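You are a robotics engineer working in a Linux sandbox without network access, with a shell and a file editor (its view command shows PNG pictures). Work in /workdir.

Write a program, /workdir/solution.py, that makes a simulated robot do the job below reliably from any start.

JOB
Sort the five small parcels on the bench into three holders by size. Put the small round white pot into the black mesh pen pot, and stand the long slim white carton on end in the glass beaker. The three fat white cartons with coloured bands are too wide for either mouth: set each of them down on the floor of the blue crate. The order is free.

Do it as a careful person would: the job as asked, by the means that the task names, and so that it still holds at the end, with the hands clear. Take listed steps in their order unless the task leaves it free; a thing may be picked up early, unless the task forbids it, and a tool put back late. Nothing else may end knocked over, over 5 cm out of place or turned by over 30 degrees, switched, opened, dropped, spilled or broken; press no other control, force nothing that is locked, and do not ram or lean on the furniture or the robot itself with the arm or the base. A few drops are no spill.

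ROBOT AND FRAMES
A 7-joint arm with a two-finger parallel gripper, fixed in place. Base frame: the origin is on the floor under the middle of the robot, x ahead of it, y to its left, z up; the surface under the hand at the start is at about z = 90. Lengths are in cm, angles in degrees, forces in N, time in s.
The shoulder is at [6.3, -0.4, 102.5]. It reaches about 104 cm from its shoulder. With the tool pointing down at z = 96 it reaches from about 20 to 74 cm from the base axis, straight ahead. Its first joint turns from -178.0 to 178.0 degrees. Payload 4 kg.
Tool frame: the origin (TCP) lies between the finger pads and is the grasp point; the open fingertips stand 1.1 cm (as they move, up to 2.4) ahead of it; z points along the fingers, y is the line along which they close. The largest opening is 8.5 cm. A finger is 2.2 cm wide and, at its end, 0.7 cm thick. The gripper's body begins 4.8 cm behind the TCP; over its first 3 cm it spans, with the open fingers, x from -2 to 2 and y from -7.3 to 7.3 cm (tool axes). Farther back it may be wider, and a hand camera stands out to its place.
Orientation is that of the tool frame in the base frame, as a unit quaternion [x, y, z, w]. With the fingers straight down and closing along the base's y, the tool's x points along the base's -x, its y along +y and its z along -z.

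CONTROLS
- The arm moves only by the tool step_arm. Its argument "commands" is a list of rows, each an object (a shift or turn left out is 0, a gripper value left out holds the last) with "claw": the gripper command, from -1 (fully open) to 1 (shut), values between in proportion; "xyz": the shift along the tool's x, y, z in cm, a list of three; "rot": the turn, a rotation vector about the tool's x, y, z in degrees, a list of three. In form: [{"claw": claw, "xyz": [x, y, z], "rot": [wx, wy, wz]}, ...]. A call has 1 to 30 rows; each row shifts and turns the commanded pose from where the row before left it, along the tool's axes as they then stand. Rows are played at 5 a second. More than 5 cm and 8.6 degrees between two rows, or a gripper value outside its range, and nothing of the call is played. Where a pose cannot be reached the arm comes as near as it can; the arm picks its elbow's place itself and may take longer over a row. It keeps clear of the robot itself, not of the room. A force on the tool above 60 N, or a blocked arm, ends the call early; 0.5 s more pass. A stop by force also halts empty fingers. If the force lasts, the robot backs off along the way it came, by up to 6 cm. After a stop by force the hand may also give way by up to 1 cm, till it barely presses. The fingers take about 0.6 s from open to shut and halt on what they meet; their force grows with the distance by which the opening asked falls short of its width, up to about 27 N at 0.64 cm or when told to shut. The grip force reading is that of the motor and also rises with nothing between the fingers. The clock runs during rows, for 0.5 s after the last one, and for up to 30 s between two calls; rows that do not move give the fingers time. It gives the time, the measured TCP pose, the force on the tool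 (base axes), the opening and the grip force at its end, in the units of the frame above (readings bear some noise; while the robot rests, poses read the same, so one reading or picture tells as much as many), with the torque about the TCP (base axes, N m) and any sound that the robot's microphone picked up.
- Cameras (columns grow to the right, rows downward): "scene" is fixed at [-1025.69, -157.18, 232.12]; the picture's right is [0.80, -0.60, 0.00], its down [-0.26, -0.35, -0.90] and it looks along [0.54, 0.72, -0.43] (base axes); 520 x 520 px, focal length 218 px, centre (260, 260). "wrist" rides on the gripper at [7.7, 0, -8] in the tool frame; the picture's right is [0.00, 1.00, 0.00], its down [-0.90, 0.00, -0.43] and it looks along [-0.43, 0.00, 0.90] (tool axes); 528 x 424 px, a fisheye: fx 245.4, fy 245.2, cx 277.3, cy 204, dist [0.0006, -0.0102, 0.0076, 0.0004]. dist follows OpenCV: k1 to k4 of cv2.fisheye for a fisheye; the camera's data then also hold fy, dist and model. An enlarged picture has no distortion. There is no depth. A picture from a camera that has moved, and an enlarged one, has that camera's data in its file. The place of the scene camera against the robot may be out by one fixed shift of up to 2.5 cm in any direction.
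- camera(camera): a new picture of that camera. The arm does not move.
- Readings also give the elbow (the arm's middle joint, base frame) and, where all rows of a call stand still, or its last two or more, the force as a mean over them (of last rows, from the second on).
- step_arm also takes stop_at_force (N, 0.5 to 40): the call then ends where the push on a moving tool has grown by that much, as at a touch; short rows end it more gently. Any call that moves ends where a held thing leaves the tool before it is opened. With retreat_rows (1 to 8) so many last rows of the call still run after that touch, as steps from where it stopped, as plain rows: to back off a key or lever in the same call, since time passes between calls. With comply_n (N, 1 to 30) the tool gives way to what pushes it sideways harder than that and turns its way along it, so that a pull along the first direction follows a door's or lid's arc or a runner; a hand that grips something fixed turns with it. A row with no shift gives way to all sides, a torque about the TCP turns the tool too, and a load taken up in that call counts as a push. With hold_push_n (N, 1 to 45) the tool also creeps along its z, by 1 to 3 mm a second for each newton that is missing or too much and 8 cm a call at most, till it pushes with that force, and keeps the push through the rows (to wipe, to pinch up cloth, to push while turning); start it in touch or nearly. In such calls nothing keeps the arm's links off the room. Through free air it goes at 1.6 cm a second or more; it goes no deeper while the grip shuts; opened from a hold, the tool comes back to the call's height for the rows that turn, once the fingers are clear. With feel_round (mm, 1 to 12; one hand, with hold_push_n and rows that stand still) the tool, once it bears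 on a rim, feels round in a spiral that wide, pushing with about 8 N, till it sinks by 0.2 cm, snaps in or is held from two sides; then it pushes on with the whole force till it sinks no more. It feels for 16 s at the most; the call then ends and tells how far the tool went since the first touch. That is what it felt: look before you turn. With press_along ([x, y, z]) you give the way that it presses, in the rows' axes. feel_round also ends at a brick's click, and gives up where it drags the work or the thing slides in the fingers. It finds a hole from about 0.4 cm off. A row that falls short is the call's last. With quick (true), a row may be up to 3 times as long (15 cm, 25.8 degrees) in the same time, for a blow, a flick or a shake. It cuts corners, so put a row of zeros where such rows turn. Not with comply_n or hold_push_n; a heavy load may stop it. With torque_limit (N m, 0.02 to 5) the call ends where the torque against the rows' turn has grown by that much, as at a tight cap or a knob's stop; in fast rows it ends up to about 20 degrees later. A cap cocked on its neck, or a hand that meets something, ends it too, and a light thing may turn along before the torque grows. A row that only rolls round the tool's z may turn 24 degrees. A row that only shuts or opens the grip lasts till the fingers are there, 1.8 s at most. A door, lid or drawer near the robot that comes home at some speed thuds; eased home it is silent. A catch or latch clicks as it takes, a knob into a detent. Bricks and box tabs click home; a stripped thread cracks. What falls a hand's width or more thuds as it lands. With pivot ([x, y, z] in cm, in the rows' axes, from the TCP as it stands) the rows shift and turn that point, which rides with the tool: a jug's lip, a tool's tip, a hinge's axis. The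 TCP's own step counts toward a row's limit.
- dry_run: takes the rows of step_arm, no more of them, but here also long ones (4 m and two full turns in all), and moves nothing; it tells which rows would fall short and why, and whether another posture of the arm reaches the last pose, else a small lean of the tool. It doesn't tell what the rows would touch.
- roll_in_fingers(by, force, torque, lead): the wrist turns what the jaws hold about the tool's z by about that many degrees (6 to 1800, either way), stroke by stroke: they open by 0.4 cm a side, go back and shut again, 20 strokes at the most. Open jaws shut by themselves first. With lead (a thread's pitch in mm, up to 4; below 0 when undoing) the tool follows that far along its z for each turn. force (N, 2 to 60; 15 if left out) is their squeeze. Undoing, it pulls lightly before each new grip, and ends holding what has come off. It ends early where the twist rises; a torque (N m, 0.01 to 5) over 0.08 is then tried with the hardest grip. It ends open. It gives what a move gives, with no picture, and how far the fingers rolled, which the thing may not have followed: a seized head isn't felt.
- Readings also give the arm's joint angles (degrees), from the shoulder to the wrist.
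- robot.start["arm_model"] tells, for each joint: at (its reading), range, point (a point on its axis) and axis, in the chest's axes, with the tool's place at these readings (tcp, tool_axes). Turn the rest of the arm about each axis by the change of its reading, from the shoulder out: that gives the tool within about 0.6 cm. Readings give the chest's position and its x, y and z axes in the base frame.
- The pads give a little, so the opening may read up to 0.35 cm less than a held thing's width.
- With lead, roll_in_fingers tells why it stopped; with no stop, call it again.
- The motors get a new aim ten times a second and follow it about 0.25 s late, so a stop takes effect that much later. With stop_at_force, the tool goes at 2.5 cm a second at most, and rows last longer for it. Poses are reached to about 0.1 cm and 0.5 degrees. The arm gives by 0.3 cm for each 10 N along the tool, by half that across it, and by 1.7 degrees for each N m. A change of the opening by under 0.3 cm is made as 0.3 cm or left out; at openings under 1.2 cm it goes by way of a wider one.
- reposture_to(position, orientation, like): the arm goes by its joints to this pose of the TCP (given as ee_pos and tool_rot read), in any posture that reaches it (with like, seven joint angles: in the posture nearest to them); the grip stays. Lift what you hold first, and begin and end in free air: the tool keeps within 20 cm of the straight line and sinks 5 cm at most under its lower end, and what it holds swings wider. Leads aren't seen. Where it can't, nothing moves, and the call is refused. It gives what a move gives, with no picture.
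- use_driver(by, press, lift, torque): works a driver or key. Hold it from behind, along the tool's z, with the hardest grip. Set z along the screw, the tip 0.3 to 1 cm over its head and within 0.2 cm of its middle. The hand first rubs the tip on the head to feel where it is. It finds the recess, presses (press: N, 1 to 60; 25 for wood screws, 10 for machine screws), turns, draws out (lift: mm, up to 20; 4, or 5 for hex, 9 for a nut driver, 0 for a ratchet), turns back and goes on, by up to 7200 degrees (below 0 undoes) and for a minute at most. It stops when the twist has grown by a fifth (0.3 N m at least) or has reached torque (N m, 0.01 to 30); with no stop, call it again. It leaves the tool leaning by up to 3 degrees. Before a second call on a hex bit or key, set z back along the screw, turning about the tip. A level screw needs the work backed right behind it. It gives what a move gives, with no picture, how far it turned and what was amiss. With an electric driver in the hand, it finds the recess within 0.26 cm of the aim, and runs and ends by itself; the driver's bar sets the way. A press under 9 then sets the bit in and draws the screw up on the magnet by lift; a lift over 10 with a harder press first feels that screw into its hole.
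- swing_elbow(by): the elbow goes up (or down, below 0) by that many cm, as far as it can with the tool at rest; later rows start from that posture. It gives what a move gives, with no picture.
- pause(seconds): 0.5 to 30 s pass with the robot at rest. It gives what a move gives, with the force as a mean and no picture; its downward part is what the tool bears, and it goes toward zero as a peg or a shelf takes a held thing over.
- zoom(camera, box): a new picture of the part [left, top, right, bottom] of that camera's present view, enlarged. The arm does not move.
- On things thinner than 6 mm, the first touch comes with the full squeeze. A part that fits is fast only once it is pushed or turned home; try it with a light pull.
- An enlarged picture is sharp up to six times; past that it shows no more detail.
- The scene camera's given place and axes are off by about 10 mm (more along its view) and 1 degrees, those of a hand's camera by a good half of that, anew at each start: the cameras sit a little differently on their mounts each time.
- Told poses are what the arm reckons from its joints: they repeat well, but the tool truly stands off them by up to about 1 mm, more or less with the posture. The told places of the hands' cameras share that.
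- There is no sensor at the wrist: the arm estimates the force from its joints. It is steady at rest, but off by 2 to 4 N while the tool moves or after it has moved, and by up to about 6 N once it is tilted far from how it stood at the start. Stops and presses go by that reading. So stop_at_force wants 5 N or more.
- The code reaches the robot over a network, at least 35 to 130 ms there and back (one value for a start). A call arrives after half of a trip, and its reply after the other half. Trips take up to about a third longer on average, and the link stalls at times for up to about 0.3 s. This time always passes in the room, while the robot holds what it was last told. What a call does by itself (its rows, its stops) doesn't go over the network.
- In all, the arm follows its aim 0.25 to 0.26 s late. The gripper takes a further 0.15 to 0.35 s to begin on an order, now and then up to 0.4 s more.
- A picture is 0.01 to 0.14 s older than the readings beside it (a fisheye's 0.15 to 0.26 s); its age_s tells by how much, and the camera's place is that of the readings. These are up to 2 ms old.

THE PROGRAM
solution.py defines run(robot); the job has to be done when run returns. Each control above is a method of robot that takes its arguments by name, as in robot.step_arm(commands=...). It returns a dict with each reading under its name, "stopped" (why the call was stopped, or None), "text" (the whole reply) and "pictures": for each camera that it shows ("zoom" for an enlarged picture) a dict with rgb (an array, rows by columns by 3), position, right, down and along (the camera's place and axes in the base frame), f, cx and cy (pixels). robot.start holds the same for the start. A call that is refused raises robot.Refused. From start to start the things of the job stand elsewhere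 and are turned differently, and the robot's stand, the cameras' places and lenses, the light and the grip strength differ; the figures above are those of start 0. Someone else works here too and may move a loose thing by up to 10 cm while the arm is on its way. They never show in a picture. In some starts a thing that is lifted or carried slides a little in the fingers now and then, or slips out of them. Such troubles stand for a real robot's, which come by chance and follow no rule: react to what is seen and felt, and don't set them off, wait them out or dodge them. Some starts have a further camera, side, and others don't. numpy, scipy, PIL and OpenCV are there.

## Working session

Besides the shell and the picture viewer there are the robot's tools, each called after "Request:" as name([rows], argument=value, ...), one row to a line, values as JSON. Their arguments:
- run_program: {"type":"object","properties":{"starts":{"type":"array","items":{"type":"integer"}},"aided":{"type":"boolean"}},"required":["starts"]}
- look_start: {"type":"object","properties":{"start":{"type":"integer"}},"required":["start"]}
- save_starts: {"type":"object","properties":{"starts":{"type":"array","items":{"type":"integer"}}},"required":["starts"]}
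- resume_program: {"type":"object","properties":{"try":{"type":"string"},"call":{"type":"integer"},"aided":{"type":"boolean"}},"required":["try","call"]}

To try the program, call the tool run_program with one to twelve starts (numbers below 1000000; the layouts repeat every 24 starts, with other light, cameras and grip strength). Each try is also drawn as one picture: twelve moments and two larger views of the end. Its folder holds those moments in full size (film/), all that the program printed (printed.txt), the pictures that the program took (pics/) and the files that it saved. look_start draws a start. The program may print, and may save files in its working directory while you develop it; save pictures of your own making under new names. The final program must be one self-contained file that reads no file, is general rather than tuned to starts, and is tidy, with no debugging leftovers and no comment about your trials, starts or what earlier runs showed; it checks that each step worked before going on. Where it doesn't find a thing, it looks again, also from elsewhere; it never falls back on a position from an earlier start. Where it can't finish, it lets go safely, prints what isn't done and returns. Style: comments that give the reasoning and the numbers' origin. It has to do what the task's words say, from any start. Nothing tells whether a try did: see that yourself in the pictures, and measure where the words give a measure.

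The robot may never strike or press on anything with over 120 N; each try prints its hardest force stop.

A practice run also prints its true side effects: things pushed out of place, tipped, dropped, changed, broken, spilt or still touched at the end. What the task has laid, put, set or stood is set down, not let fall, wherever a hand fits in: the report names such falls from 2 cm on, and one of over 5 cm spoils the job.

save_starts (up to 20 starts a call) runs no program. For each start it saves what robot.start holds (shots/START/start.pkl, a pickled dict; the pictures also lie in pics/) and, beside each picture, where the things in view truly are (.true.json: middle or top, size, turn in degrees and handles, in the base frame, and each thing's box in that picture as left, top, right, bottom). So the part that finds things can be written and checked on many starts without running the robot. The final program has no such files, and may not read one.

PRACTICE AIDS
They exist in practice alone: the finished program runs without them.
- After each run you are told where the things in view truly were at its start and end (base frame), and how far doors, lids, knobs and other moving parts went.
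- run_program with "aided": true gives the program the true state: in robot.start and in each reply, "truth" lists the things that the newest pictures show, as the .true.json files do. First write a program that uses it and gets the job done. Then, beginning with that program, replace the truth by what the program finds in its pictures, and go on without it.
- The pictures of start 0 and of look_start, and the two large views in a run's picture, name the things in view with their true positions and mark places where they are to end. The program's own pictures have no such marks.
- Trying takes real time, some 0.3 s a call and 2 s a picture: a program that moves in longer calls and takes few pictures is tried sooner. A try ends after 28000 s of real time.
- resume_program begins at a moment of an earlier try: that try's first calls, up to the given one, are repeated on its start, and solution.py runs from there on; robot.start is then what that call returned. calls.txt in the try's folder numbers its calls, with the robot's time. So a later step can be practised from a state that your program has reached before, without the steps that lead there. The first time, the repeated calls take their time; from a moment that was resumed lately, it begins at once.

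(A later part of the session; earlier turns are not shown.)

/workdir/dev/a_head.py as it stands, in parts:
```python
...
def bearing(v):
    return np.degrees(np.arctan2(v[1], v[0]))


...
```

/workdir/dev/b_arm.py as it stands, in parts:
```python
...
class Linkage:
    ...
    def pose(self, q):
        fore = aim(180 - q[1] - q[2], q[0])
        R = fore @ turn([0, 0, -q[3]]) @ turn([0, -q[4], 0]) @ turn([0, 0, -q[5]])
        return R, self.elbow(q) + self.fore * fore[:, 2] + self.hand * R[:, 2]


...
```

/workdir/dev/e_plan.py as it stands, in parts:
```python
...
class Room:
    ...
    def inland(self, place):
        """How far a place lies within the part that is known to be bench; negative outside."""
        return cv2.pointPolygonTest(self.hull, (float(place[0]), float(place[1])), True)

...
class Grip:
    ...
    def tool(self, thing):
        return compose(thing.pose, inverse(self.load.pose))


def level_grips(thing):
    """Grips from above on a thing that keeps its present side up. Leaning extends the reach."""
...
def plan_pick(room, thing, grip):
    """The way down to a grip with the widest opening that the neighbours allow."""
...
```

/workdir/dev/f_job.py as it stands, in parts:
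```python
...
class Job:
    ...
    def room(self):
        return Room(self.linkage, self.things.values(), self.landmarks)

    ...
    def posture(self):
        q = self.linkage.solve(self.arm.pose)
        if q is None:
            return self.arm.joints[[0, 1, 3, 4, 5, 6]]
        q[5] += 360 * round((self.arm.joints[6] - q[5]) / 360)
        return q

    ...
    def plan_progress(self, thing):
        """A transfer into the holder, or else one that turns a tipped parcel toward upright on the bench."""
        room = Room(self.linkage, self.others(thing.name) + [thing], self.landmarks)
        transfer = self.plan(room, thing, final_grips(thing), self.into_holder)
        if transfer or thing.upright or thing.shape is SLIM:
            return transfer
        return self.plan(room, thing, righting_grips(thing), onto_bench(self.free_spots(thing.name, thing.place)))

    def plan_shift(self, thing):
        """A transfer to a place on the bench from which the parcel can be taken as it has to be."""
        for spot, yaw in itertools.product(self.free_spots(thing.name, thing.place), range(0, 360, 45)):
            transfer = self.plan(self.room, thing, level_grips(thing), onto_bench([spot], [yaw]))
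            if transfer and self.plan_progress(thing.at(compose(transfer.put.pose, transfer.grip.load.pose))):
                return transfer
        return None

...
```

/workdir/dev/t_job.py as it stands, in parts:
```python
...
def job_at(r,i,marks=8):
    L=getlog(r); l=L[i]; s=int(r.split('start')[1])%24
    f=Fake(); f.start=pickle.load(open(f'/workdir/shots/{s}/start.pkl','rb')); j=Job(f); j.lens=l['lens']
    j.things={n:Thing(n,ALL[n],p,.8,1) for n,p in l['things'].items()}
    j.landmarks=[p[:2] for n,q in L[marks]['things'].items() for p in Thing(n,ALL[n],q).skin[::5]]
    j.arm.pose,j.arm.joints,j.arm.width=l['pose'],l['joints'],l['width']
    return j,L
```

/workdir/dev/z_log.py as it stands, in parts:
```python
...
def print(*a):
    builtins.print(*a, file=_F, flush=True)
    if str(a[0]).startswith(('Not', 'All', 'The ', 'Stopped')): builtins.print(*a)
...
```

```bash
cd /workdir; cat dev/f_job.py
```

```text
# ---------------------------------------------------------------- the job

FAT_NAMES = ["first fat carton", "second fat carton", "third fat carton"]
# In the order in which they are sought: the dark pen pot, found first, cannot be mistaken for the beaker.
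SHAPES = {"pen pot": PEN_POT, **dict.fromkeys(FAT_NAMES, FAT), "beaker": BEAKER, "slim carton": SLIM, "pot": POT}
GOALS = {**dict.fromkeys(FAT_NAMES, "crate"), "pot": "pen pot", "slim carton": "beaker"}
# The other ways in which a parcel can come to rest after a fall, as turns from the usual one.
TIPPED = {FAT: [(180, 0, 0), (90, 0, 0), (0, 90, 0)], SLIM: [(0, 90, 0), (90, 0, 0)], POT: [(180, 0, 0), (90, 0, 0)]}
WORK_AREA = (12, -42), (104, 80)
# Viewpoints (TCP, lean, azimuth) that cover the bench within reach and keep off the instrument's corner of it.
SURVEY = [((33, 0, 127), 22, 0), ((29, 26, 128), 28, 48), ((48, 12, 127), 30, 10),
          ((71, 0, 125), 38, 0), ((54, -14, 121), 25, -15), ((30, -10, 118), 15, -20)]
HIGH = aim(0, 0), np.array([38.0, 6.0, 122.0])      # a pose with nothing near it
GUARD = 10.0     # N; the force reading wanders by up to 6 N while the arm moves
SQUEEZE = 0.55   # asking for this much less than a parcel's width gives 14 to 22 N; cartons crush at about 30
CLEAR = 1.4      # close views of a thing in its true pose fit at least this much better than the least
MOVED = 0.8      # a thing found this far from its place in the map has been moved, not misjudged


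class Trouble(Exception):
    """A step did not work. The job takes stock and tries again."""


class Blocked(Trouble):
    """The hand could not go where it was meant to, so the same way should not be tried for ever."""


class Job:
    def __init__(self, robot):
        self.robot, self.arm = robot, Arm(robot)
        self.linkage = self.arm.linkage
        self.lens = told_lens(robot.start["pictures"]["wrist"], self.arm.pose)
        self.things = {}          # the map: all that stands on the bench or in the crate
        self.missing = {}         # things to be looked for, and where each was last
        self.landmarks = []       # where things stood at first; all between them is bench
        self.set_down = set()     # parcels that the hand last let go of on purpose
        self.in_cups = set()      # parcels seen standing in their cups
        self.transfer = None      # the plan in hand
        self.hold = None          # how its parcel sits in the fingers, while they hold it
        self.blocks = 0           # how often the hand was blocked since the fingers last closed ...
        self.setbacks = collections.Counter()      # ... and in all, for each parcel and kind of grip
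        self.tries = collections.Counter()         # how often the hand has set out for each parcel
        self.alarms = collections.Counter()        # how often each thing seemed moved since the hand last went down

    @property
    def load(self):
        """What the fingers hold, in the tool frame."""
        return self.hold and self.hold.load

    @property
    def room(self):
        return Room(self.linkage, self.things.values(), self.landmarks)

    def others(self, name):
        return [thing for thing in self.things.values() if thing.name != name]

    def carried(self):
        return self.load.at(compose(self.arm.pose, self.load.pose))

    # ------------------------------------------------------------ moving

    def posture(self):
        q = self.linkage.solve(self.arm.pose)
        if q is None:
            return self.arm.joints[[0, 1, 3, 4, 5, 6]]
        q[5] += 360 * round((self.arm.joints[6] - q[5]) / 360)
        return q

    def holds(self, grip):
        """Empty jaws close to the opening asked; on a parcel they halt within 0.15 of its width."""
        return -0.6 * SQUEEZE < self.arm.width - grip.width < 0.6

    def rest(self):
        self.arm.rest()
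        if self.load and not self.holds(self.transfer.grip):
            lost, self.hold = self.carried(), None
            self.missing[lost.name] = lost.place
            raise Trouble(f"the {lost.name} slipped out")

    def move(self, path, speed, **options):
        """Follow a path; False if the arm was stopped, and trouble if that was by losing the load."""
        arrived = self.arm.follow(path, speed, **options)
        if not arrived:
            self.rest()
        return arrived

    def travel(self, pose):
        """Go to a pose in free air."""
        if rows_needed(self.arm.pose, pose) < 0.6:
            legs = [[pose]]
        else:
            legs = self.room.route(self.posture(), self.linkage.solve(pose), self.arm.width, self.load)
        if not legs:
            raise Blocked("there is no free way")
        for leg in legs:
            if not self.move(leg, 4.5):
                raise Blocked("the arm was stopped on its way")

    def lower(self, pose):
        """Go down to a pose, giving up at a touch; returns how far above it the hand ended."""
        self.move([pose], 0.6, stop_at_force=GUARD)
        return self.arm.pose[1][2] - pose[1][2]

    def rise(self):
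        """Straight up to the safe height, or as near it as the arm reaches."""
        need = SAFE_HEIGHT - self.room.lowest(self.arm.pose, self.arm.width, self.load)
        for height in np.arange(need, 0.3, -0.5):
            pose = lifted(self.arm.pose, height)
            if self.linkage.posture(pose) is not None:
                self.move([pose], 1.5)
                return

    def straighten(self):
        """The arm lets its elbow drift aside as it moves. High over the bench it can safely be brought back."""
        if abs(self.arm.joints[2]) > 35:
            with contextlib.suppress(Blocked):
                self.travel(HIGH)
            if np.linalg.norm(self.arm.pose[1] - HIGH[1]) < 5:
                self.arm.reposture(HIGH)

    # ------------------------------------------------------------ looking

    def view(self, picture):
        return View(picture, self.arm.pose, self.arm.width, self.lens, self.load and self.carried())

    def look(self):
        """A view from where the hand is. It also brings the load's pose up to date."""
        self.rest()               # a picture is up to 0.26 s older than the readings
        picture = self.robot.camera(camera="wrist")["pictures"]["wrist"]
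        if self.hold:
            self.hold.update(View(picture, self.arm.pose, self.arm.width, self.lens), self.things.values())
        return self.view(picture)

    def look_from(self, pose):
        """A view from a pose or, if the way is barred, from as far as the hand got."""
        with contextlib.suppress(Blocked):
            self.travel(pose)
        return self.look()

    def look_at(self, spot, offset, radius, height):
        """A view from as near as the arm gets to some way off a spot, that shows a ring round and over the spot."""
        room, width = self.room, self.arm.width
        view = self.view(self.robot.start["pictures"]["wrist"])      # any picture will do to tell what the hand hides
        spot, azimuth, now = np.append(spot[:2], BENCH), bearing(spot - self.linkage.shoulder), self.posture()
        ring = spot + [radius * heading(a) + height * UP for a in range(0, 360, 30)]
        options, sides = [], (0, -25, 25, -60, 60, -100, 100)
        for back, aside, lean in itertools.product((0, 3, 6, 12, 20), sides, range(5, 46, 10)):
            R = aim(lean, azimuth + aside)
            pose = R, spot + offset - back * heading(azimuth) - R @ self.lens[1]
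            if (q := self.linkage.posture(pose)) is not None:
                hidden = 1 - view.imagined_at(pose).shows(ring).mean()
                options.append((back / 6 + 6 * hidden + np.abs(q - now).max() / 100 + abs(lean - 25) / 40, pose))
        for _, pose in sorted(options, key=lambda option: option[0]):
            if room.clearance(pose, width, self.load) > 1.5 and room.lowest(pose, width, self.load) > SAFE_HEIGHT + 3:
                return self.look_from(pose)
        return self.look()

    def survey(self, attempt=0):
        """Views of the whole bench; each further attempt looks from somewhat different places."""
        shift, roll = [((0, 0, 0), 0), ((-3, -4, -2), 25), ((-4, 2, 1), -25)][attempt]
        return [self.look_from((aim(lean, azimuth, roll), np.add(place, shift))) for place, lean, azimuth in SURVEY]

    def first_survey(self):
        """Look over the whole bench, and find the camera's true place from those views."""
        told, views = self.lens, [self.look()]
        # This view is rolled against the others, or a shift of the camera would look like one of the bench.
        pose = aim(0, 0, 90 if self.arm.joints[6] < 0 else -90), HIGH[1]
        self.arm.reposture(pose)
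        views.append(self.look_from(pose))
        for attempt in range(3):
            views += self.survey(attempt)
            self.lens, support = calibrate(views, told)
            self.chart(views)
            if support > 60 and len(self.things) == len(SHAPES) + 2:
                break
        if not self.things:
            raise Trouble("nothing was found on the bench")
        self.landmarks = [point[:2] for thing in self.things.values() for point in thing.skin[::5]]

    def chart(self, views):
        """Check the whole map against a survey, and add to it what is missing."""
        self.track(views, list(self.things))
        for name, find in (("instrument", find_instrument), ("crate", find_crate)):
            if name not in self.things:
                thing = find(views)
                if thing.fit > LEAST_FIT[thing.shape]:
                    self.things[name] = thing
                    self.missing.pop(name, None)
        for name in SHAPES:
            if name not in self.things and name not in self.in_cups and not (self.load and self.load.name == name):
                self.seek(name, views, *WORK_AREA)

    def best_pose(self, name, views, low, high):
        """The pose between two corners that suits a thing best, or None."""
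        shape, others = SHAPES[name], self.others(name)
        # Once the work has begun, a parcel may have fallen and may lie any way.
        kinds = [resting(name, shape, tilt) for tilt in [(0, 0, 0)] + (TIPPED.get(shape, []) if self.landmarks else [])]
        # The arm's own round, pale foot can pass for the pot.
        found = [thing for thing in search(kinds, views, others, low, high)
                 if np.linalg.norm((thing.place - self.linkage.shoulder)[:2]) > 15][:1]
        if self.landmarks and shape.band and not (found and found[0].fit > CLEAR * LEAST_FIT[shape]):
            printed_side_up = [resting(name, shape), resting(name, shape, (90, 0, 0))]
            found += search_askew(printed_side_up, views, others, low, high)[:1]
        best = max(found, key=lambda thing: thing.fit, default=None)
        return the_right_way_up(best, views, others) if best and self.landmarks and shape is FAT else best

    def seek(self, name, views, low, high, margin=1.0):
        """Put a thing on the map if it is found between two corners."""
        found = self.best_pose(name, views, low, high)
        if found and found.fit >= margin * LEAST_FIT[found.shape]:
            self.things[name] = found
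            self.missing.pop(name, None)

    def track(self, views, names):
        """Bring things up to date that the views show. Those that are gone become missing."""
        for name in names:
            old, others = self.things[name], self.others(name)
            # The crate's rim has two edges 0.7 apart, which one view could take for each other.
            new = refine(old, views, others, *((0.15, 1) if old.shape is CRATE and len(views) == 1 else ()))
            if new.seen < 0.4:
                continue
            # In a single flat view, a small error in height looks like a large one in distance.
            sight = unit(views[0].eye - old.place) if len(views) == 1 else UP
            new = new.at((new.pose[0], new.place - ((new.place - old.place) @ sight) * sight * [1, 1, 0]))
            if new.fit < 0.75 * old.fit and name in SHAPES:
                # A thing that was moved can still lie on some of its old edges. One view cannot tell which side is up.
                window = old.place - 14, old.place + 14
                rivals = ([self.best_pose(name, views, *window)] if len(views) > 1 else
                          search([old.at((old.pose[0], old.place * UP))], views, others, *window))
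                if rival := next((r for r in rivals if r and r.fit > new.fit + 0.1 and r.seen > 0.4), None):
                    new = rival if len(views) > 1 or rival.shape.see_through and sight[2] > 0.75 else None
            if new and new.fit > 0.75 * LEAST_FIT[new.shape]:
                self.things[name] = new
            elif name != "instrument":
                self.missing[name] = self.things.pop(name).place

    def check_round(self, spot):
        """Look at the things round a spot; it is trouble if any has left its place.

        A thing that has had to be found anew twice in one step is only hard to see from here, and is taken on trust.
        """
        near = {name: thing for name, thing in self.things.items() if name != "instrument" and self.alarms[name] < 2
                and thing.distance(np.append(spot[:2], BENCH + 0.3)) < 13}
        self.track([self.look()], near)
        for name, thing in near.items():
            if name in self.missing or np.linalg.norm(self.things[name].place - thing.place) > MOVED:
                self.alarms[name] += 1
                raise Trouble(f"the {name} is not where it was")

    def search_round(self, name, place):
        """Look round a place from three sides, so that side faces show too; from six, if that leaves doubt."""
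        views, azimuth = [], bearing(place - self.linkage.shoulder)
        for sides, margin in (((60, 180, -60), CLEAR), ((-120, 0, 120), 1.0)):
            if name in self.missing:
                views += [self.look_at(place, 11 * heading(azimuth + side) + 33 * UP, 10, 4) for side in sides]
                self.track(views, [n for n, t in self.things.items() if np.linalg.norm((t.place - place)[:2]) < 25])
                for lost, last in list(self.missing.items()):
                    if lost in SHAPES and np.linalg.norm((last - place)[:2]) < 15:
                        self.seek(lost, views, place - 22, place + 22, margin)
            if name in self.missing and GOALS.get(name, "crate") != "crate" and not self.load and margin == CLEAR:
                self.check_cup(name)

    def find_missing(self):
        """Look for each missing thing round its last place, then over the whole bench."""
        if not self.load:
            self.arm.open_to(WIDEST)
        for name, place in list(self.missing.items()):
            if name in SHAPES:
                self.search_round(name, place)
                # What fits poorly may be chance edges, while the thing itself has rolled farther.
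                found = self.things.get(name)
                if found and (margin := found.fit / LEAST_FIT[found.shape]) < CLEAR:
                    self.seek(name, self.survey(), *WORK_AREA, margin + 0.15)
        for attempt in range(3):
            if self.missing:
                self.chart(self.survey(attempt))
        for name in list(self.missing):
            print(f"The {name} cannot be found.")
            del self.missing[name]

    def check_cup(self, name):
        """Look into a parcel's cup, from above and then from both sides, till the parcel is seen standing there.

        The glints of empty glass can fit up to 0.55 in one view, but only about 0.3 in three.
        The empty pen pot is told by its dark floor.
        """
        cup, tilt = GOALS[name], (90, 0, 0) if SHAPES[name] is SLIM else (0, 0, 0)
        stand, views = resting(name, SHAPES[name], tilt, BENCH + HOLDER_FLOOR), []
        self.arm.open_to(WIDEST)
        for sides, least in (((0,), 0.62), ((-8, 8), 0.4)):
            if cup in self.things:
                views += [self.look_at(self.things[cup].place, np.array([0, side, 33]), 5, 11) for side in sides]
                self.track(views, [cup])
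            if cup in self.things:
                centred = stand.at((stand.pose[0], stand.place + self.things[cup].place * [1, 1, 0]))
                found = refine(centred, views, reach=1.5, swing=46)
                if found.fit > least and (shade(found, views) or 0) > 0.55:
                    self.in_cups.add(name)
                    self.missing.pop(name, None)
                    return

    # ------------------------------------------------------------ deciding

    def in_crate(self, thing):
        return "crate" in self.things and inside(thing, self.things["crate"])

    def is_done(self, name):
        if GOALS[name] != "crate":
            return name in self.in_cups
        # A carton that slipped and fell into the crate has not been set down there, and is taken again.
        thing = self.things.get(name)
        return bool(name in self.set_down and thing and thing.upright and not thing.askew and self.in_crate(thing))

    def into_holder(self, room, load, grip):
        holder = self.things.get(GOALS[load.name])
        return holder and (plan_crate if holder.shape is CRATE else plan_cup)(room, load, grip, holder)

    def free_spots(self, name, near):
        """A few places on the bench with room round them, within easy reach and not far from a point."""
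        room = self.room
        grid = np.array([(x, y, BENCH) for x in range(20, 90, 3) for y in range(-30, 60, 3) if room.inland((x, y)) > 5])
        gaps = np.min([block_distance(np.abs((grid - other.place) @ other.pose[0]) - other.shape.half)
                       for other in self.others(name)], axis=0)
        reach = np.linalg.norm((grid - self.linkage.shoulder)[:, :2], axis=1)
        costs = np.maximum(0, 13 - gaps) + 0.2 * np.abs(reach - 50) + 0.1 * np.linalg.norm(grid - near, axis=1)
        spots = []
        for spot in grid[np.argsort(costs)]:
            if len(spots) < 4 and all(np.linalg.norm(spot - other) > 8 for other in spots):
                spots.append(spot)
        return spots

    def plan(self, room, thing, grips, plan_put):
        """As plan_transfer, but grips that were blocked before count as dearer."""
        grips = list(grips)
        for grip in grips:
            grip.cost += 3 * self.setbacks[thing.name, grip.form]
        return plan_transfer(room, thing, grips, plan_put)

    def plan_progress(self, thing):
        """A transfer into the holder, or else one that turns a tipped parcel toward upright on the bench."""
        room = Room(self.linkage, self.others(thing.name) + [thing], self.landmarks)
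        transfer = self.plan(room, thing, final_grips(thing), self.into_holder)
        if transfer or thing.upright or thing.shape is SLIM:
            return transfer
        return self.plan(room, thing, righting_grips(thing), onto_bench(self.free_spots(thing.name, thing.place)))

    def plan_shift(self, thing):
        """A transfer to a place on the bench from which the parcel can be taken as it has to be."""
        for spot, yaw in itertools.product(self.free_spots(thing.name, thing.place), range(0, 360, 45)):
            transfer = self.plan(self.room, thing, level_grips(thing), onto_bench([spot], [yaw]))
            if transfer and self.plan_progress(thing.at(compose(transfer.put.pose, transfer.grip.load.pose))):
                return transfer
        return None

    def plan_drag(self, thing):
        return plan_drag(self.room, thing) if self.setbacks[thing.name, Drag] < 6 else None

    def choose(self):
        """The easiest transfer or drag among those left.

        What has fallen onto something or into the crate goes first, before it is hemmed in; then
        the fat cartons, since that clears the bench.
        """
        left = [self.things[name] for name, holder in GOALS.items()
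                if name in self.things and holder in self.things and not self.is_done(name) and self.tries[name] < 15]
        planners = self.plan_progress, self.plan_shift, self.plan_drag
        by_shape = [[thing for thing in left if thing.shape is shape] for shape in (FAT, POT, SLIM)]
        for groups in ([[thing for thing in left if thing.askew or self.in_crate(thing)]], by_shape):
            for planner, group in itertools.product(planners, groups):
                if plans := [plan for plan in map(planner, group) if plan]:
                    return min(plans, key=lambda plan: plan.cost)
        return None

    # ------------------------------------------------------------ handling

    def fetch(self, transfer):
        """Take a parcel up, looking at it again from the safe height and from just above it."""
        self.transfer = transfer
        name, grip, pick = transfer.thing.name, transfer.grip, transfer.pick
        self.arm.open_to(pick.opening)
        self.travel(pick.hover)
        for last in (False, True):
            self.check_round(self.things[name].place)
            pick = plan_pick(self.room, self.things[name], grip)
            if not pick:
                raise Blocked(f"there is no room for the fingers at the {name}")
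            if abs(pick.opening - self.arm.width) > 0.3:
                self.arm.open_to(pick.opening)
            above = lifted(pick.pose, self.things[name].top + 1.5 - self.room.lowest(pick.pose, pick.opening))
            if self.lower(above) > 0.5 or last and self.lower(pick.pose) > 0.4:
                self.missing[name] = self.things.pop(name).place
                raise Blocked(f"the fingers met something at the {name}")
        self.alarms.clear()
        self.arm.open_to(grip.width - SQUEEZE)
        view, taken = self.look(), self.things.pop(name)
        self.set_down.discard(name)
        if not self.holds(grip):
            self.arm.open_to(pick.opening)
            self.missing[name] = taken.place
            raise Trouble(f"the fingers missed the {name}")
        self.hold, self.blocks = Hold(grip.load, view, self.things.values()), 0

    def drag(self, plan):
        """Draw a parcel along by its top. At 5 N it follows the pads, and is far from being crushed."""
        name, R = plan.thing.name, plan.press[0]
        self.setbacks[name, Drag] += 1
        self.arm.open_to(DRAG_OPENING)
        self.travel(plan.hover)
        self.check_round(plan.thing.place)
        self.missing[name] = self.things.pop(name).place      # until it is seen again
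        if self.lower(lifted(plan.press, 0.2)) > 0.5:
            raise Blocked(f"the fingers met something at the {name}")
        for shift in (0, plan.shift):
            self.arm.follow([(R, self.arm.pose[1] + shift)], 0.4, hold_push_n=5, press_along=(-UP @ R).tolist())

    def put_aside(self):
        """Give up the plan for the load and choose a free spot on the bench for it instead.

        A load whose seat in the fingers is not known is best set down the way up that it was taken.
        """
        spots, grip = self.free_spots(self.load.name, self.arm.pose[1]), self.transfer.grip
        stances = [grip.stance, self.transfer.thing.stance]
        for stance in stances if self.hold.known else stances[::-1]:
            onto = onto_bench(spots, stance=stance)
            if put := onto(self.room, self.load, grip):
                self.transfer = self.transfer._replace(plan_put=onto)
                return put
        raise Blocked(f"there is no way to put the {self.load.name} down")

    def plan_put(self):
        """How to put the load down as it now sits in the fingers."""
        as_planned = self.hold.known and self.blocks < 2
        return as_planned and self.transfer.plan_put(self.room, self.load, self.transfer.grip) or self.put_aside()

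    def beside(self, hover, cup, view):
        """A pose near the hover over a cup, and on the way to it, from which the load does not hide the cup."""
        room, here, options = self.room, self.arm.pose[1], [(0.0, hover)]
        for distance, side in itertools.product((0, 4, 7), range(0, 360, 45)):
            pose = hover[0], hover[1] + distance * heading(side)
            if self.linkage.posture(pose) is not None and room.clearance(pose, self.arm.width, self.load) > 1.5:
                detour = distance + np.linalg.norm(pose[1] - here) - np.linalg.norm(hover[1] - here)
                shown = visible_edges(cup, view.imagined_at(pose))[2].sum()
                options.append((shown - 0.01 * (distance + detour), pose))
        return max(options, key=lambda option: option[0])[1]

    def deliver(self):
        """Carry the load to its place, look again at both, set it down, and see that it stands there."""
        name = self.load.name
        view = self.look()
        put = self.plan_put()
        self.travel(self.beside(put.hover, self.things[GOALS[name]], view) if put.fall else put.hover)
        for _ in range(3):
            self.check_round(carry(put.pose, self.load.place))
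            put = self.plan_put()
            arrived = rows_needed(self.arm.pose, put.hover) < 0.4
            self.travel(put.hover)
            if arrived:
                break
        self.alarms.clear()
        # A load that slides on the way down meets its floor early, which is as good.
        if self.lower(put.pose) > (0.5 if put.fall else 1.5 if self.hold.known else np.inf):
            raise Blocked(f"the {name} met something on its way down")
        placed, known = Thing(name, self.load.shape, compose(put.pose, self.load.pose), fit=0.8), self.hold.known
        self.hold = None
        self.missing[name] = placed.place      # until it is seen in its place
        self.arm.open_to(put.opening)
        self.set_down.add(name)
        self.rise()
        if put.fall:
            self.check_cup(name)
        elif known:
            views = [self.look()]
            self.things[name] = placed
            del self.missing[name]
            self.track(views, [name])
            seen = self.things.get(name)
            if seen and seen.shape is FAT and ink(seen.pose, views, self.others(name)) < -0.06:
                self.missing[name] = self.things.pop(name).place      # its bands show another side up

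    def work(self):
        checked = False
        for _ in range(100):      # an untroubled job takes 13 rounds
            try:
                self.rise()
                if not self.landmarks:
                    self.first_survey()
                elif self.missing:
                    self.find_missing()
                elif self.hold:
                    self.deliver()
                elif plan := self.choose():
                    checked = False
                    self.tries[plan.thing.name] += 1
                    self.straighten()
                    (self.drag if isinstance(plan, Drag) else self.fetch)(plan)
                elif checked:
                    return
                else:
                    # A last look over everything also leaves the hand high and clear.
                    self.arm.open_to(WIDEST)
                    self.chart(self.survey())
                    checked = True
            except (Trouble, self.robot.Refused) as trouble:
                print(f"Trying again: {trouble}.")
                if isinstance(trouble, Blocked) and self.transfer:
                    self.setbacks[self.transfer.thing.name, self.transfer.grip.form] += 1
                    self.blocks += 1

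    def let_go(self):
        """Leave the hand empty and clear: a load goes down by touch, on a free spot if there is a way to one."""
        failures = Trouble, self.robot.Refused
        if self.hold:
            with contextlib.suppress(*failures):
                self.travel(self.put_aside().hover)
        if self.hold:
            with contextlib.suppress(*failures):
                self.lower(lifted(self.arm.pose, BENCH - self.carried().bottom))
            self.hold = None
            self.arm.open_to(self.arm.width + 1.4)
        with contextlib.suppress(*failures):
            self.rise()


def run(robot):
    job = Job(robot)
    try:
        job.work()
    except Exception as error:      # whatever went wrong, the hand must still let go safely
        print(f"Stopped by {error!r}.")
    job.let_go()
    left = [name for name in GOALS if not job.is_done(name)]
    print("Not done: " + ", ".join(left) if left else "All five parcels are sorted.")
```

```bash
cd /workdir; cat dev/a_head.py dev/b_arm.py; cat dev/t_job.py; cat dev/tr.sh; cat dev/z_log.py
```

```text
"""Sort five parcels into a crate, a pen pot and a beaker, by the wrist camera alone.

Lengths are in cm and angles in degrees unless a name says otherwise. A pose is a pair
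(R, p) of a rotation matrix and a place in the base frame. The fixed cameras are not used:
they may stand ten metres away, and their places are known too roughly.
"""
import collections
import contextlib
import copy
import functools
import itertools

import cv2
import numpy as np
from scipy import ndimage
from scipy.optimize import least_squares
from scipy.spatial.transform import Rotation

BENCH = 90.0                          # height of the bench top
UP = np.array([0.0, 0.0, 1.0])
WIDEST = 8.5                          # the gripper's largest opening


# ---------------------------------------------------------------- geometry

def unit(v):
    v = np.asarray(v, float)
    return v / np.maximum(np.linalg.norm(v, axis=-1, keepdims=True), 1e-9)


def turn(vector):
    """Rotation matrix of a rotation vector given in degrees."""
    return cv2.Rodrigues(np.radians(np.asarray(vector, float)))[0]


def turn_of(R):
    """Rotation vector, in degrees, of a rotation matrix."""
    return Rotation.from_matrix(R).as_rotvec(degrees=True)


def heading(angle):
    return np.array([np.cos(np.radians(angle)), np.sin(np.radians(angle)), 0.0])


def bearing(v):
    return np.degrees(np.arctan2(v[1], v[0]))


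def off_line(points, a, b):
    """How far points lie from the stretch between a and b."""
    share = np.clip((points - a) @ (b - a) / ((b - a) @ (b - a)), 0, 1)
    return np.linalg.norm(points - a - np.outer(share, b - a), axis=1)


def compose(a, b):
    return a[0] @ b[0], a[0] @ b[1] + a[1]


def inverse(a):
    return a[0].T, -a[0].T @ a[1]


def carry(pose, points):
    return points @ pose[0].T + pose[1]


def lifted(pose, height):
    return pose[0], pose[1] + height * UP


def aim(lean, azimuth, roll=0.0):
    """Tool axes that lean from straight down toward an azimuth; at roll 0 the camera is on top."""
    return turn([0, 0, azimuth]) @ turn([0, -lean, 0]) @ np.diag([1.0, -1.0, -1.0]) @ turn([0, 0, roll])


# ---------------------------------------------------------------- the arm

class Linkage:
    """Closed-form kinematics with the elbow straight above the shoulder-wrist line.

    A posture is (j1, j2, j4, j5, j6, j7); the third joint stays at zero. The arm's
    centimetre offsets are left out, which the margins on the joint ranges allow for.
    """

    def __init__(self, start):
        model = start["arm_model"]
        points = np.array(model["point"]) + start["chest position"]
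        self.shoulder = np.append(points[0, :2], points[1, 2])
        self.upper = np.linalg.norm(points[3] - points[1])
        self.fore = np.linalg.norm(points[5] - points[3])
        self.hand = np.linalg.norm(np.array(model["tcp"]) - model["point"][5])
        self.low, self.high = np.array(model["range"])[[0, 1, 3, 4, 5, 6]].T + [[6], [-6]]
        # Stay off the stretched elbow and the straight wrist, where small moves need big swings.
        self.low[2], self.low[4] = 16.0, 12.0

    def solve(self, pose):
        """The posture that reaches a pose, joint ranges aside; None if it is out of reach."""
        R, p = pose
        w = p - self.hand * R[:, 2] - self.shoulder
        a, b = self.upper, self.fore
        bend = (w @ w - a * a - b * b) / (2 * a * b)
        if abs(bend) > 1:
            return None
        j4 = np.arccos(bend)
        j2 = np.arctan2(np.hypot(w[0], w[1]), w[2]) - np.arctan2(b * np.sin(j4), a + b * bend)
        j1, j2, j4 = bearing(w), np.degrees(j2), np.degrees(j4)
        M = aim(180 - j2 - j4, j1).T @ R
        wrist = np.arctan2(M[1, 2], -M[0, 2]), np.arccos(np.clip(M[2, 2], -1, 1)), np.arctan2(M[2, 1], M[2, 0])
        return np.array([j1, j2, j4, *np.degrees(wrist)])

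    def posture(self, pose):
        """As solve, but None also where a joint would be too near its end."""
        q = self.solve(pose)
        return q if q is not None and (q >= self.low).all() and (q <= self.high).all() else None

    def elbow(self, q):
        return self.shoulder + self.upper * aim(180 - q[1], q[0])[:, 2]

    def pose(self, q):
        fore = aim(180 - q[1] - q[2], q[0])
        R = fore @ turn([0, 0, -q[3]]) @ turn([0, -q[4], 0]) @ turn([0, 0, -q[5]])
        return R, self.elbow(q) + self.fore * fore[:, 2] + self.hand * R[:, 2]


def between(a, b, share):
    return a[0] @ turn(share * turn_of(a[0].T @ b[0])), a[1] + share * (b[1] - a[1])


def rows_needed(a, b, shift=4.5, angle=7.5):
    """How many rows, unrounded, lie between two poses (a row may be 5 cm and 8.6 degrees)."""
    return max(np.linalg.norm(b[1] - a[1]) / shift, np.linalg.norm(turn_of(a[0].T @ b[0])) / angle)


class Arm:
    """The robot's controls, in terms of poses in the base frame."""

    def __init__(self, robot):
        self.robot = robot
        self.linkage = Linkage(robot.start)
        self.note(robot.start)

    def note(self, reply):
        self.reply = reply
        self.pose = Rotation.from_quat(reply["tool_rot"]).as_matrix(), np.array(reply["ee_pos"], float)
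        self.joints = np.array(reply["joint angles"], float)
        self.width = reply["gripper_width"]

    def rows(self, poses):
        steps = [compose(inverse(a), b) for a, b in zip([self.pose] + poses, poses)]
        return [{"xyz": p.tolist(), "rot": turn_of(R).tolist()} for R, p in steps]

    def follow(self, path, speed=4.5, **options):
        """Run through poses at about speed cm a row; False if something stopped the arm."""
        path = [self.pose] + list(path)
        marks = np.cumsum([0] + [rows_needed(a, b, speed) + 1e-6 for a, b in zip(path, path[1:])])
        calls = int(marks[-1] / 26) + 1
        for call in range(calls):
            # Each call starts and ends gently, so that a held thing is not jerked.
            length = marks[-1] / calls
            pace = np.array([0.3, 0.7] + [1.0] * int(length) + [0.7, 0.3] if length > 2 else [1.0] * int(length + 1))
            at = np.interp(length * (call + np.cumsum(pace) / pace.sum()), marks, np.arange(len(path)))
            legs = np.minimum(at.astype(int), len(path) - 2)
            poses = [between(path[leg], path[leg + 1], s - leg) for leg, s in zip(legs, at)]
            self.note(self.robot.step_arm(commands=self.rows(poses), **options))
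            if self.reply["stopped"] or rows_needed(self.pose, poses[-1]) > 0.4:
                return False
        return True

    def open_to(self, width):
        """Set the opening (0 shuts with full force). The still rows give the fingers time."""
        claw = float(np.clip(1 - 2 * width / WIDEST, -1, 1))
        self.note(self.robot.step_arm(commands=[{"claw": claw}] * 4))

    def rest(self):
        self.note(self.robot.pause(seconds=0.5))

    def reposture(self, pose):
        """Go to a pose by the joints, into the posture that the linkage stands for, unless that is refused."""
        like = np.insert(self.linkage.solve(pose), 2, 0.0)
        with contextlib.suppress(self.robot.Refused):
            self.note(self.robot.reposture_to(position=pose[1].tolist(), like=like.tolist(),
                                              orientation=Rotation.from_matrix(pose[0]).as_quat().tolist()))
exec(open('/workdir/dev/ov.py').read().split("if __name__")[0])
class Fake:
    class Refused(Exception): pass
def job_at(r,i,marks=8):
    L=getlog(r); l=L[i]; s=int(r.split('start')[1])%24
    f=Fake(); f.start=pickle.load(open(f'/workdir/shots/{s}/start.pkl','rb')); j=Job(f); j.lens=l['lens']
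    j.things={n:Thing(n,ALL[n],p,.8,1) for n,p in l['things'].items()}
    j.landmarks=[p[:2] for n,q in L[marks]['things'].items() for p in Thing(n,ALL[n],q).skin[::5]]
    j.arm.pose,j.arm.joints,j.arm.width=l['pose'],l['joints'],l['width']
    return j,L
for d in "$@"; do echo "== $d"; grep -E "CHOOSE|SABOT|Trying|STATE|ASIDE|gone|The |known False" runs/$d/trace.txt | sed -E -e 's/ fat carton//g; s/Trying again: (the )?/!/; s/CHOOSE/C/; s/, /,/g; s/(\.[0-9])[0-9]{3,}/\1/g; s/\.0([],])/\1/g; s/^ +//; s/,?\(.tube.,\[[-0-9.,]*,95.4\],[0-9]*\)//' | cut -c1-130 | awk '!(seen[substr($0,1,22)]++>3 && /^(load|!there)/)' | tr '\n' '|' | sed 's/|C /\nC /g'; echo; done


# ================= development harness =================
import pickle, time, builtins
_F = open('trace.txt', 'w')
def print(*a):
    builtins.print(*a, file=_F, flush=True)
    if str(a[0]).startswith(('Not', 'All', 'The ', 'Stopped')): builtins.print(*a)
np.set_printoptions(precision=2, suppress=True, linewidth=200)
_TN = {'lens tissue box': FAT, 'sealing ring box': FAT, 'syringe filter box': FAT, 'tube cap box': SLIM, 'weighing pot': POT, 'pen pot': PEN_POT, 'beaker': BEAKER, 'incoming sample crate': CRATE, 'spare detector': INSTRUMENT}
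_LOG = []; _TRUTH = {}
SABOTAGE = {FAT: .0, SLIM: .6, POT: .3}; MAXDROPS = 3
class _Spy:
    def __init__(s, r): s.r = r; s.start = r.start; s.Refused = r.Refused; s.t = 0; s.drops = 0; s.rng = np.random.default_rng(int(r.start['pictures']['wrist']['rgb'].sum()))
    def __getattr__(s, k):
        f = getattr(s.r, k)
        def g(**a):
            if k == 'step_arm' and SABOTAGE and _JOB.hold and list(a) == ['commands'] and len(a['commands']) > 7 and s.drops < MAXDROPS \
                    and np.linalg.norm([c.get('xyz', [0, 0, 0]) for c in a['commands']], axis=1).max() > 1.6 and s.rng.random() < SABOTAGE[_JOB.load.shape]:
                n = s.rng.integers(0, min(20, len(a['commands']) - 3)); s.drops += 1
                a['commands'] = a['commands'][:n + 3] + [{}] * 2 + [{'claw': 1 - 2 * (_JOB.transfer.grip.width - SQUEEZE) / WIDEST}] + [{}] * 3; a['commands'][n]['claw'] = -1; print('      SABOTAGE', n)
            o = f(**a); s.t = o.get('t', s.t)
            for t in o.get('truth', []):
                if 'centre' in t:
                    old = _TRUTH.get(t['name'])
                    if old and t['name'] in _TN and np.linalg.norm(np.subtract(old['centre'], t['centre'])) > .15 and not (_JOB.load and _JOB.load.shape is _TN[t['name']]):
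                        print('      TRUTH', t['name'], old['centre'], old.get('yaw'), '->', t['centre'], 'tilt', t.get('tilt'), t.get('foot_top_z'))
                    _TRUTH[t['name']] = t
            if k == 'camera': s.pic = o['pictures']['wrist']
            if o.get('stopped'): print('      STOP', k, o['stopped'][:150], o.get('ee_pos'), o.get('force'), o.get('gripper_width'))
            for line in o.get('text', '').split('\n'):
                if 'sound' in line.lower() or 'hear' in line.lower(): print('      SOUND', line[:150])
            return o
        return g
def _err(t):
    c = [np.array(v['centre']) for k, v in _TRUTH.items() if _TN.get(k) is t.shape]
    return min((t.place - x for x in c), key=np.linalg.norm) if c else None
def _wrap(name, after):
    f = getattr(Job, name)
    def g(self, *a, **k):
        before = dict(self.things); t0 = time.time()
        r = f(self, *a, **k); after(self, r, a, before, time.time() - t0); return r
    setattr(Job, name, g)
def _map(self, r, a, before, dt):
    for n in before:
        if n not in self.things: print('   gone', n)
    for n, t in self.things.items():
        if before.get(n) is not t: print(f'   {n}: {t.place} fit {t.fit:.2f} seen {t.seen:.1f} err {_err(t)} up {t.pose[0][2]}')
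def _look(self, v, a, before, dt):
    _LOG.append(dict(t=self.robot.t, pic=self.robot.pic, pose=self.arm.pose, width=self.arm.width, joints=self.arm.joints, lens=self.lens, truth=dict(_TRUTH),
                     things={n: t.pose for n, t in self.things.items()}, load=self.load and (self.load.name, self.load.pose, self.transfer.grip.load.pose)))
    print(f'  look {len(_LOG) - 1} t={self.robot.t:.0f} at {self.arm.pose[1]} j {self.arm.joints.round()} w {self.arm.width}')
    if self.load: _gauge(self, 0, 0, 0, 0)
def _gauge(self, r, a, before, dt):
    c = self.carried()
    print(f'   load like {_LIKE[0]:.2f} fit {_LIKE[1]:.2f} known {self.hold.known} motion {self.hold.motion} err {_err(c)} tilt {np.degrees(np.arccos(c.pose[0][2, 2].clip(-1, 1))):.0f} {[v.get("tilt") for k, v in _TRUTH.items() if _TN.get(k) is self.load.shape]}')
_LIKE = [0]
_hu = Hold.update
def _hu2(self, view, others):
    _hu(self, view, others); _LIKE[:] = [x[0] for x in self.scores(view, self.motion, np.zeros((1, 2)), False)][::-1]
Hold.update = _hu2
_wrap('plan_put', lambda s, r, a, b, dt: print(f'  plan_put {r.pose[1]} fall {r.fall:.1f} cost {r.cost:.1f} {dt:.1f}s')); _wrap('track', _map); _wrap('seek', _map); _wrap('look', _look)
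_wrap('chart', lambda s, r, a, b, dt: print('  chart %.1fs' % dt, [(n, t.place, round(t.fit, 2), _err(t)) for n, t in s.things.items() if n in ('crate', 'instrument')]))
_wrap('first_survey', lambda s, r, a, b, dt: print('lens', s.lens[1], turn_of(s.lens[0])))
_wrap('choose', lambda s, r, a, b, dt: print('CHOOSE %.1fs' % dt, r and ('DRAG', r.thing.name, r.shift) if isinstance(r, Drag) else r and (r.grip.load.name, [float(x) for x in r.grip.form], float(round(r.cost, 1)), float(round(r.pick.opening, 1)), 'holder' if r.plan_put == s.into_holder else 'bench')))
_wrap('lower', lambda s, r, a, b, dt: print(f'  lower to {a[0][1]} short {r:.2f} off {s.arm.pose[1] - a[0][1]} F {s.arm.reply["force"]}'))
_wrap('check_cup', lambda s, r, a, b, dt: print('  in cup', a, s.in_cups))
_wrap('find_missing', lambda s, r, a, b, dt: print('  STATE %.0fs' % dt, [(k[:4], v['centre'], v['tilt']) for k, v in _TRUTH.items() if _TN.get(k) in (FAT, SLIM, POT) and v['tilt']]))
def _mis(s, r, a, b, dt):
    for n, t in s.things.items():
        c = [v for k, v in _TRUTH.items() if _TN.get(k) is t.shape]
        if c and n != 'instrument':
            v = min(c, key=lambda v: np.linalg.norm(t.place - v['centre'])); tilt = np.degrees(np.arccos(t.pose[0][2, 2].clip(-1, 1)))
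            if np.linalg.norm(t.place - v['centre']) > .7 or t.shape is not SLIM and abs(tilt - v['tilt']) > 8: print('  STATE MISMATCH', n, t.place, round(tilt), round(t.fit, 2), v['centre'], v['tilt'])
_wrap('choose', _mis)
_wrap('put_aside', lambda s, r, a, b, dt: print('  PUT ASIDE', s.hold.known, s.blocks))
_work = Job.work
def _w(self):
    try: _work(self)
    except Exception:
        import traceback; builtins.print(traceback.format_exc()); raise
Job.work = _w
_open = Arm.open_to
def _o(self, w):
    _open(self, w); print(f'  open_to {w:.2f} -> {self.width} f {self.reply["finger_force"]}')
Arm.open_to = _o
_init = Job.__init__
def _i(self, robot):
    global _JOB; _JOB = self; _init(self, robot)
Job.__init__ = _i
_run = run
def run(robot):
    spy = _Spy(robot)
    try: _run(spy)
    finally:
        print('end t', spy.t); pickle.dump(_LOG, open('log.pkl', 'wb'))
_wrap('straighten', lambda s, r, a, b, dt: dt > .05 and print('  STATE straightened', s.arm.joints.round()))
```

```bash
cd /workdir; sh dev/tr.sh 024_start62; grep -n -E "CHOOSE|look " runs/024_start62/trace.txt | grep -B2 -A3 DRAG | cut -c1-170; cat /tmp/sub.py
```

```text
== 024_start62
C 0.3s ('second',[0,0,0,3.6,6,4.2],2,8.4,'holder')
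C 0.1s ('third',[0,0,0,3.6,6,4.2],1.9,8.4,'holder')
C 0.0s ('first',[0,0,0,3.6,6,4.2],3.4,8.4,'holder')|!first slipped out.|STATE 12s []
C 0.0s ('first',[0,0,0,3.6,6,4.2],3.4,8.4,'holder')|!first slipped out.|STATE 11s []
C 0.0s ('first',[0,0,0,3.6,6,4.2],2.4,8.4,'holder')
C 1.4s ('pot',[30,0,0.5,0.7,3.5,2.6],9.7,5.9,'holder')|STATE straightened [  8.   3.  -3.  71.   0. 105. -11.]
C 0.3s ('slim carton',[45,0,0.5,1.6,4,5],8.3,6.4,'holder')|!slim carton slipped out.|STATE 10s []
C 0.3s ('slim carton',[45,0,0.5,1.6,4,5],8.2,6.4,'holder')|!slim carton slipped out.|STATE 10s [('tube',[57.2,-10.4,92],90)]
C 0.2s ('slim carton',[50,0,0.5,1.6,4,5],9.9,6.4,'holder')|PUT ASIDE True 0|SABOTAGE 3|!slim carton slipped out.|STATE 9s []
C 0.2s ('DRAG','slim carton',array([5.,0.,0.]))|STATE 12s []
C 0.3s None
C 0.3s None|
239:  look 66 t=410 at [ 64.56  -1.4  113.46] j [  9.  22.   6.  68.  12.  69. -34.] w 8.47
240:  look 67 t=413 at [ 77.08 -13.06 113.39] j [-13.  44.  -3.  31.  -1.  81.   8.] w 8.47
245:CHOOSE 0.2s ('DRAG', 'slim carton', array([5., 0., 0.]))
247:  look 68 t=422 at [ 85.09  -1.93 105.28] j [ -6.  51. -15.  34.  12.  66.  88.] w 1.48
253:  look 69 t=443 at [ 84.13   8.05 113.  ] j [ 8. 46.  1. 32.  5. 67. -9.] w 8.47
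254:  look 70 t=446 at [ 71.87  -1.26 113.44] j [-2. 31. -2. 54.  1. 70. -1.] w 8.47
def sub(f,a,b):
    f='/workdir/dev/'+f; s=open(f).read(); assert s.count(a)==1,(f,s.count(a),a); open(f,'w').write(s.replace(a,b))
def between(f,a,b,new):
    f='/workdir/dev/'+f; s=open(f).read(); i=s.index(a); j=s.index(b,i) if b else len(s); open(f,'w').write(s[:i]+new+s[j:])
```

```bash
cd /workdir; export OMP_NUM_THREADS=1 OPENBLAS_NUM_THREADS=1; sed -n 222,262p runs/024_start62/trace.txt | cut -c1-190; cat > /tmp/t1.py <<'E'
exec(open('/workdir/dev/t_job.py').read())
j,L=job_at('024_start62',68)
for n,t in j.things.items(): print(n,t.place.round(1),round(bearing(t.pose[0][:,0])),round(bearing(t.pose[0][:,1])),t.shape.half)
t=j.things['slim carton']
print('inland',j.room.inland(t.place))
print(j.plan_progress(t),j.plan_shift(t))
for g in level_grips(t):
    p=g.tool(t); print(g.form, j.linkage.posture(p) is not None, plan_pick(j.room,t,g) is not None)
E
python3 /tmp/t1.py
```

```text
  open_to 3.45 -> 3.92 f 19.1
  look 62 t=381 at [ 52.55 -10.39  93.26] j [  -3.   16.   23.  132. -101.   22.  -61.] w 3.92
  look 63 t=386 at [ 52.48 -10.45 105.62] j [   6.    1.   29.  118.  -34.   27. -131.] w 3.92
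   load like 0.75 fit 0.54 known True motion [0.3  0.27 4.5 ] err [ 0.18 -0.1   1.4 ] tilt 90 [89]
  plan_put [ 84.36 -13.43 102.83] fall 2.4 cost 5.8 0.0s
  look 64 t=395 at [ 91.31 -13.54 112.44] j [-9. 53. -2. 26.  3. 56. -3.] w 3.92
   load like 0.81 fit 0.64 known True motion [ 0.41  0.85 29.5 ] err [ 0.01 -0.06 -0.25] tilt 90 [90]
   beaker: [ 85.71 -13.61  95.5 ] fit 0.64 seen 0.8 err [ 0.01 -0.01  0.  ] up [0. 0. 1.]
  PUT ASIDE True 0
  plan_put [ 54.74   3.   100.98] fall 0.0 cost 0.0 0.0s
      SABOTAGE 3
      TRUTH weighing pot [84.2, 7.8, 93.0] -76.0 -> [84.2, 8.0, 93.0] tilt 0 [90.4, 95.7]
      TRUTH pen pot [84.1, 7.5, 94.9] -3.0 -> [84.1, 7.8, 94.9] tilt 0 [90.0, 99.8]
      SOUND heard: thud
Trying again: the slim carton slipped out.
  open_to 8.50 -> 8.47 f 0.1
  look 65 t=406 at [ 78.07   6.06 113.43] j [ 6. 44. -2. 30.  6. 81. -9.] w 8.47
  look 66 t=410 at [ 64.56  -1.4  113.46] j [  9.  22.   6.  68.  12.  69. -34.] w 8.47
  look 67 t=413 at [ 77.08 -13.06 113.39] j [-13.  44.  -3.  31.  -1.  81.   8.] w 8.47
   pen pot: [84.14  7.72 94.9 ] fit 0.79 seen 3.0 err [ 0.04 -0.08  0.  ] up [0. 0. 1.]
   beaker: [ 85.84 -13.62  95.5 ] fit 0.75 seen 2.9 err [ 0.14 -0.02  0.  ] up [0. 0. 1.]
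   slim carton: [86.29 -1.63 92.  ] fit 0.81 seen 3.0 err [-0.01 -0.03  0.  ] up [0. 0. 1.]
  STATE 9s []
CHOOSE 0.2s ('DRAG', 'slim carton', array([5., 0., 0.]))
  open_to 1.50 -> 1.48 f 0.1
  look 68 t=422 at [ 85.09  -1.93 105.28] j [ -6.  51. -15.  34.  12.  66.  88.] w 1.48
   pen pot: [84.36  7.86 94.9 ] fit 0.75 seen 0.9 err [0.26 0.06 0.  ] up [0. 0. 1.]
   slim carton: [86.27 -1.57 92.  ] fit 0.76 seen 1.0 err [-0.03  0.03  0.  ] up [0. 0. 1.]
  lower to [85.1  -2.01 96.87] short -0.07 off [ 0.05 -0.13 -0.07] F [-0.3, 0.3, 2.5]
      TRUTH tube cap box [86.3, -1.6, 92.0] -168.0 -> [91.0, -1.8, 92.0] tilt 0 [90.0, 94.0]
  open_to 8.50 -> 8.47 f 0.1
  look 69 t=443 at [ 84.13   8.05 113.  ] j [ 8. 46.  1. 32.  5. 67. -9.] w 8.47
  look 70 t=446 at [ 71.87  -1.26 113.44] j [-2. 31. -2. 54.  1. 70. -1.] w 8.47
  look 71 t=449 at [ 76.13 -10.84 113.38] j [-12.  40.  -2.  37.  -2.  78.   9.] w 8.47
   pen pot: [84.17  7.77 94.9 ] fit 0.84 seen 3.0 err [ 0.07 -0.03  0.  ] up [0. 0. 1.]
   beaker: [ 85.83 -13.58  95.5 ] fit 0.69 seen 3.0 err [0.13 0.02 0.  ] up [0. 0. 1.]
   slim carton: [91.03 -1.74 92.  ] fit 0.79 seen 3.0 err [0.03 0.06 0.  ] up [0. 0. 1.]
  STATE 12s []
CHOOSE 0.3s None
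  open_to 8.50 -> 8.47 f 0.0
  look 72 t=458 at [ 33.01  -0.17 126.95] j [ -8. -18.  -3.  83.  -3.  93.   4.] w 8.47
instrument [ 87.   50.1 105.5] 0 90 [17.9 19.9 14.3]
crate [48.  49.1 93.4] 0 90 [12.95 17.95  3.45]
pen pot [84.1  7.7 94.9] 0 90 [4.  4.  4.9]
beaker [ 85.8 -13.6  95.5] 0 90 [4.02 4.02 5.5 ]
second fat carton [42.  48.6 94.8] -91 -1 [4.   3.   4.25]
third fat carton [53.8 38.3 94.8] 180 -90 [4.   3.   4.25]
first fat carton [42.3 38.3 94.8] 91 -179 [4.   3.   4.25]
slim carton [86.3 -1.6 92. ] -168 -78 [2. 5. 2.]
inland 7.471872031563728
None None
(0, 0, np.float64(0.0), np.float64(2.6), np.float64(4.0), np.float64(2.0)) False False
(0, 0, np.float64(-1.5), np.float64(2.6), np.float64(4.0), np.float64(2.0)) False False
(0, 0, np.float64(1.5), np.float64(2.6), np.float64(4.0), np.float64(2.0)) False False
(12, 0, np.float64(0.3), np.float64(2.4336706473457927), np.float64(4.0), np.float64(2.0)) False False
(12, 0, np.float64(-1.2), np.float64(2.4336706473457927), np.float64(4.0), np.float64(2.0)) False False
(12, 0, np.float64(1.8), np.float64(2.4336706473457927), np.float64(4.0), np.float64(2.0)) False False
(24, 0, np.float64(0.5), np.float64(2.27461068553936), np.float64(4.0), np.float64(2.0)) False False
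(24, 0, np.float64(-1.0), np.float64(2.27461068553936), np.float64(4.0), np.float64(2.0)) False False
(24, 0, np.float64(2.0), np.float64(2.27461068553936), np.float64(4.0), np.float64(2.0)) False False
(36, 0, np.float64(0.8), np.float64(2.1297717981660216), np.float64(4.0), np.float64(2.0)) False False
(36, 0, np.float64(-0.7), np.float64(2.1297717981660216), np.float64(4.0), np.float64(2.0)) False False
(36, 0, np.float64(2.3), np.float64(2.1297717981660216), np.float64(4.0), np.float64(2.0)) False False
(0, 0, np.float64(0.0), np.float64(2.6), np.float64(4.0), np.float64(2.0)) False False
(0, 0, np.float64(-1.5), np.float64(2.6), np.float64(4.0), np.float64(2.0)) False False
(0, 0, np.float64(1.5), np.float64(2.6), np.float64(4.0), np.float64(2.0)) False False
(12, 0, np.float64(0.3), np.float64(2.4336706473457927), np.float64(4.0), np.float64(2.0)) False False
(12, 0, np.float64(-1.2), np.float64(2.4336706473457927), np.float64(4.0), np.float64(2.0)) False False
(12, 0, np.float64(1.8), np.float64(2.4336706473457927), np.float64(4.0), np.float64(2.0)) False False
(24, 0, np.float64(0.5), np.float64(2.27461068553936), np.float64(4.0), np.float64(2.0)) False False
(24, 0, np.float64(-1.0), np.float64(2.27461068553936), np.float64(4.0), np.float64(2.0)) False False
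(24, 0, np.float64(2.0), np.float64(2.27461068553936), np.float64(4.0), np.float64(2.0)) False False
(36, 0, np.float64(0.8), np.float64(2.1297717981660216), np.float64(4.0), np.float64(2.0)) False False
(36, 0, np.float64(-0.7), np.float64(2.1297717981660216), np.float64(4.0), np.float64(2.0)) False False
(36, 0, np.float64(2.3), np.float64(2.1297717981660216), np.float64(4.0), np.float64(2.0)) False False
```

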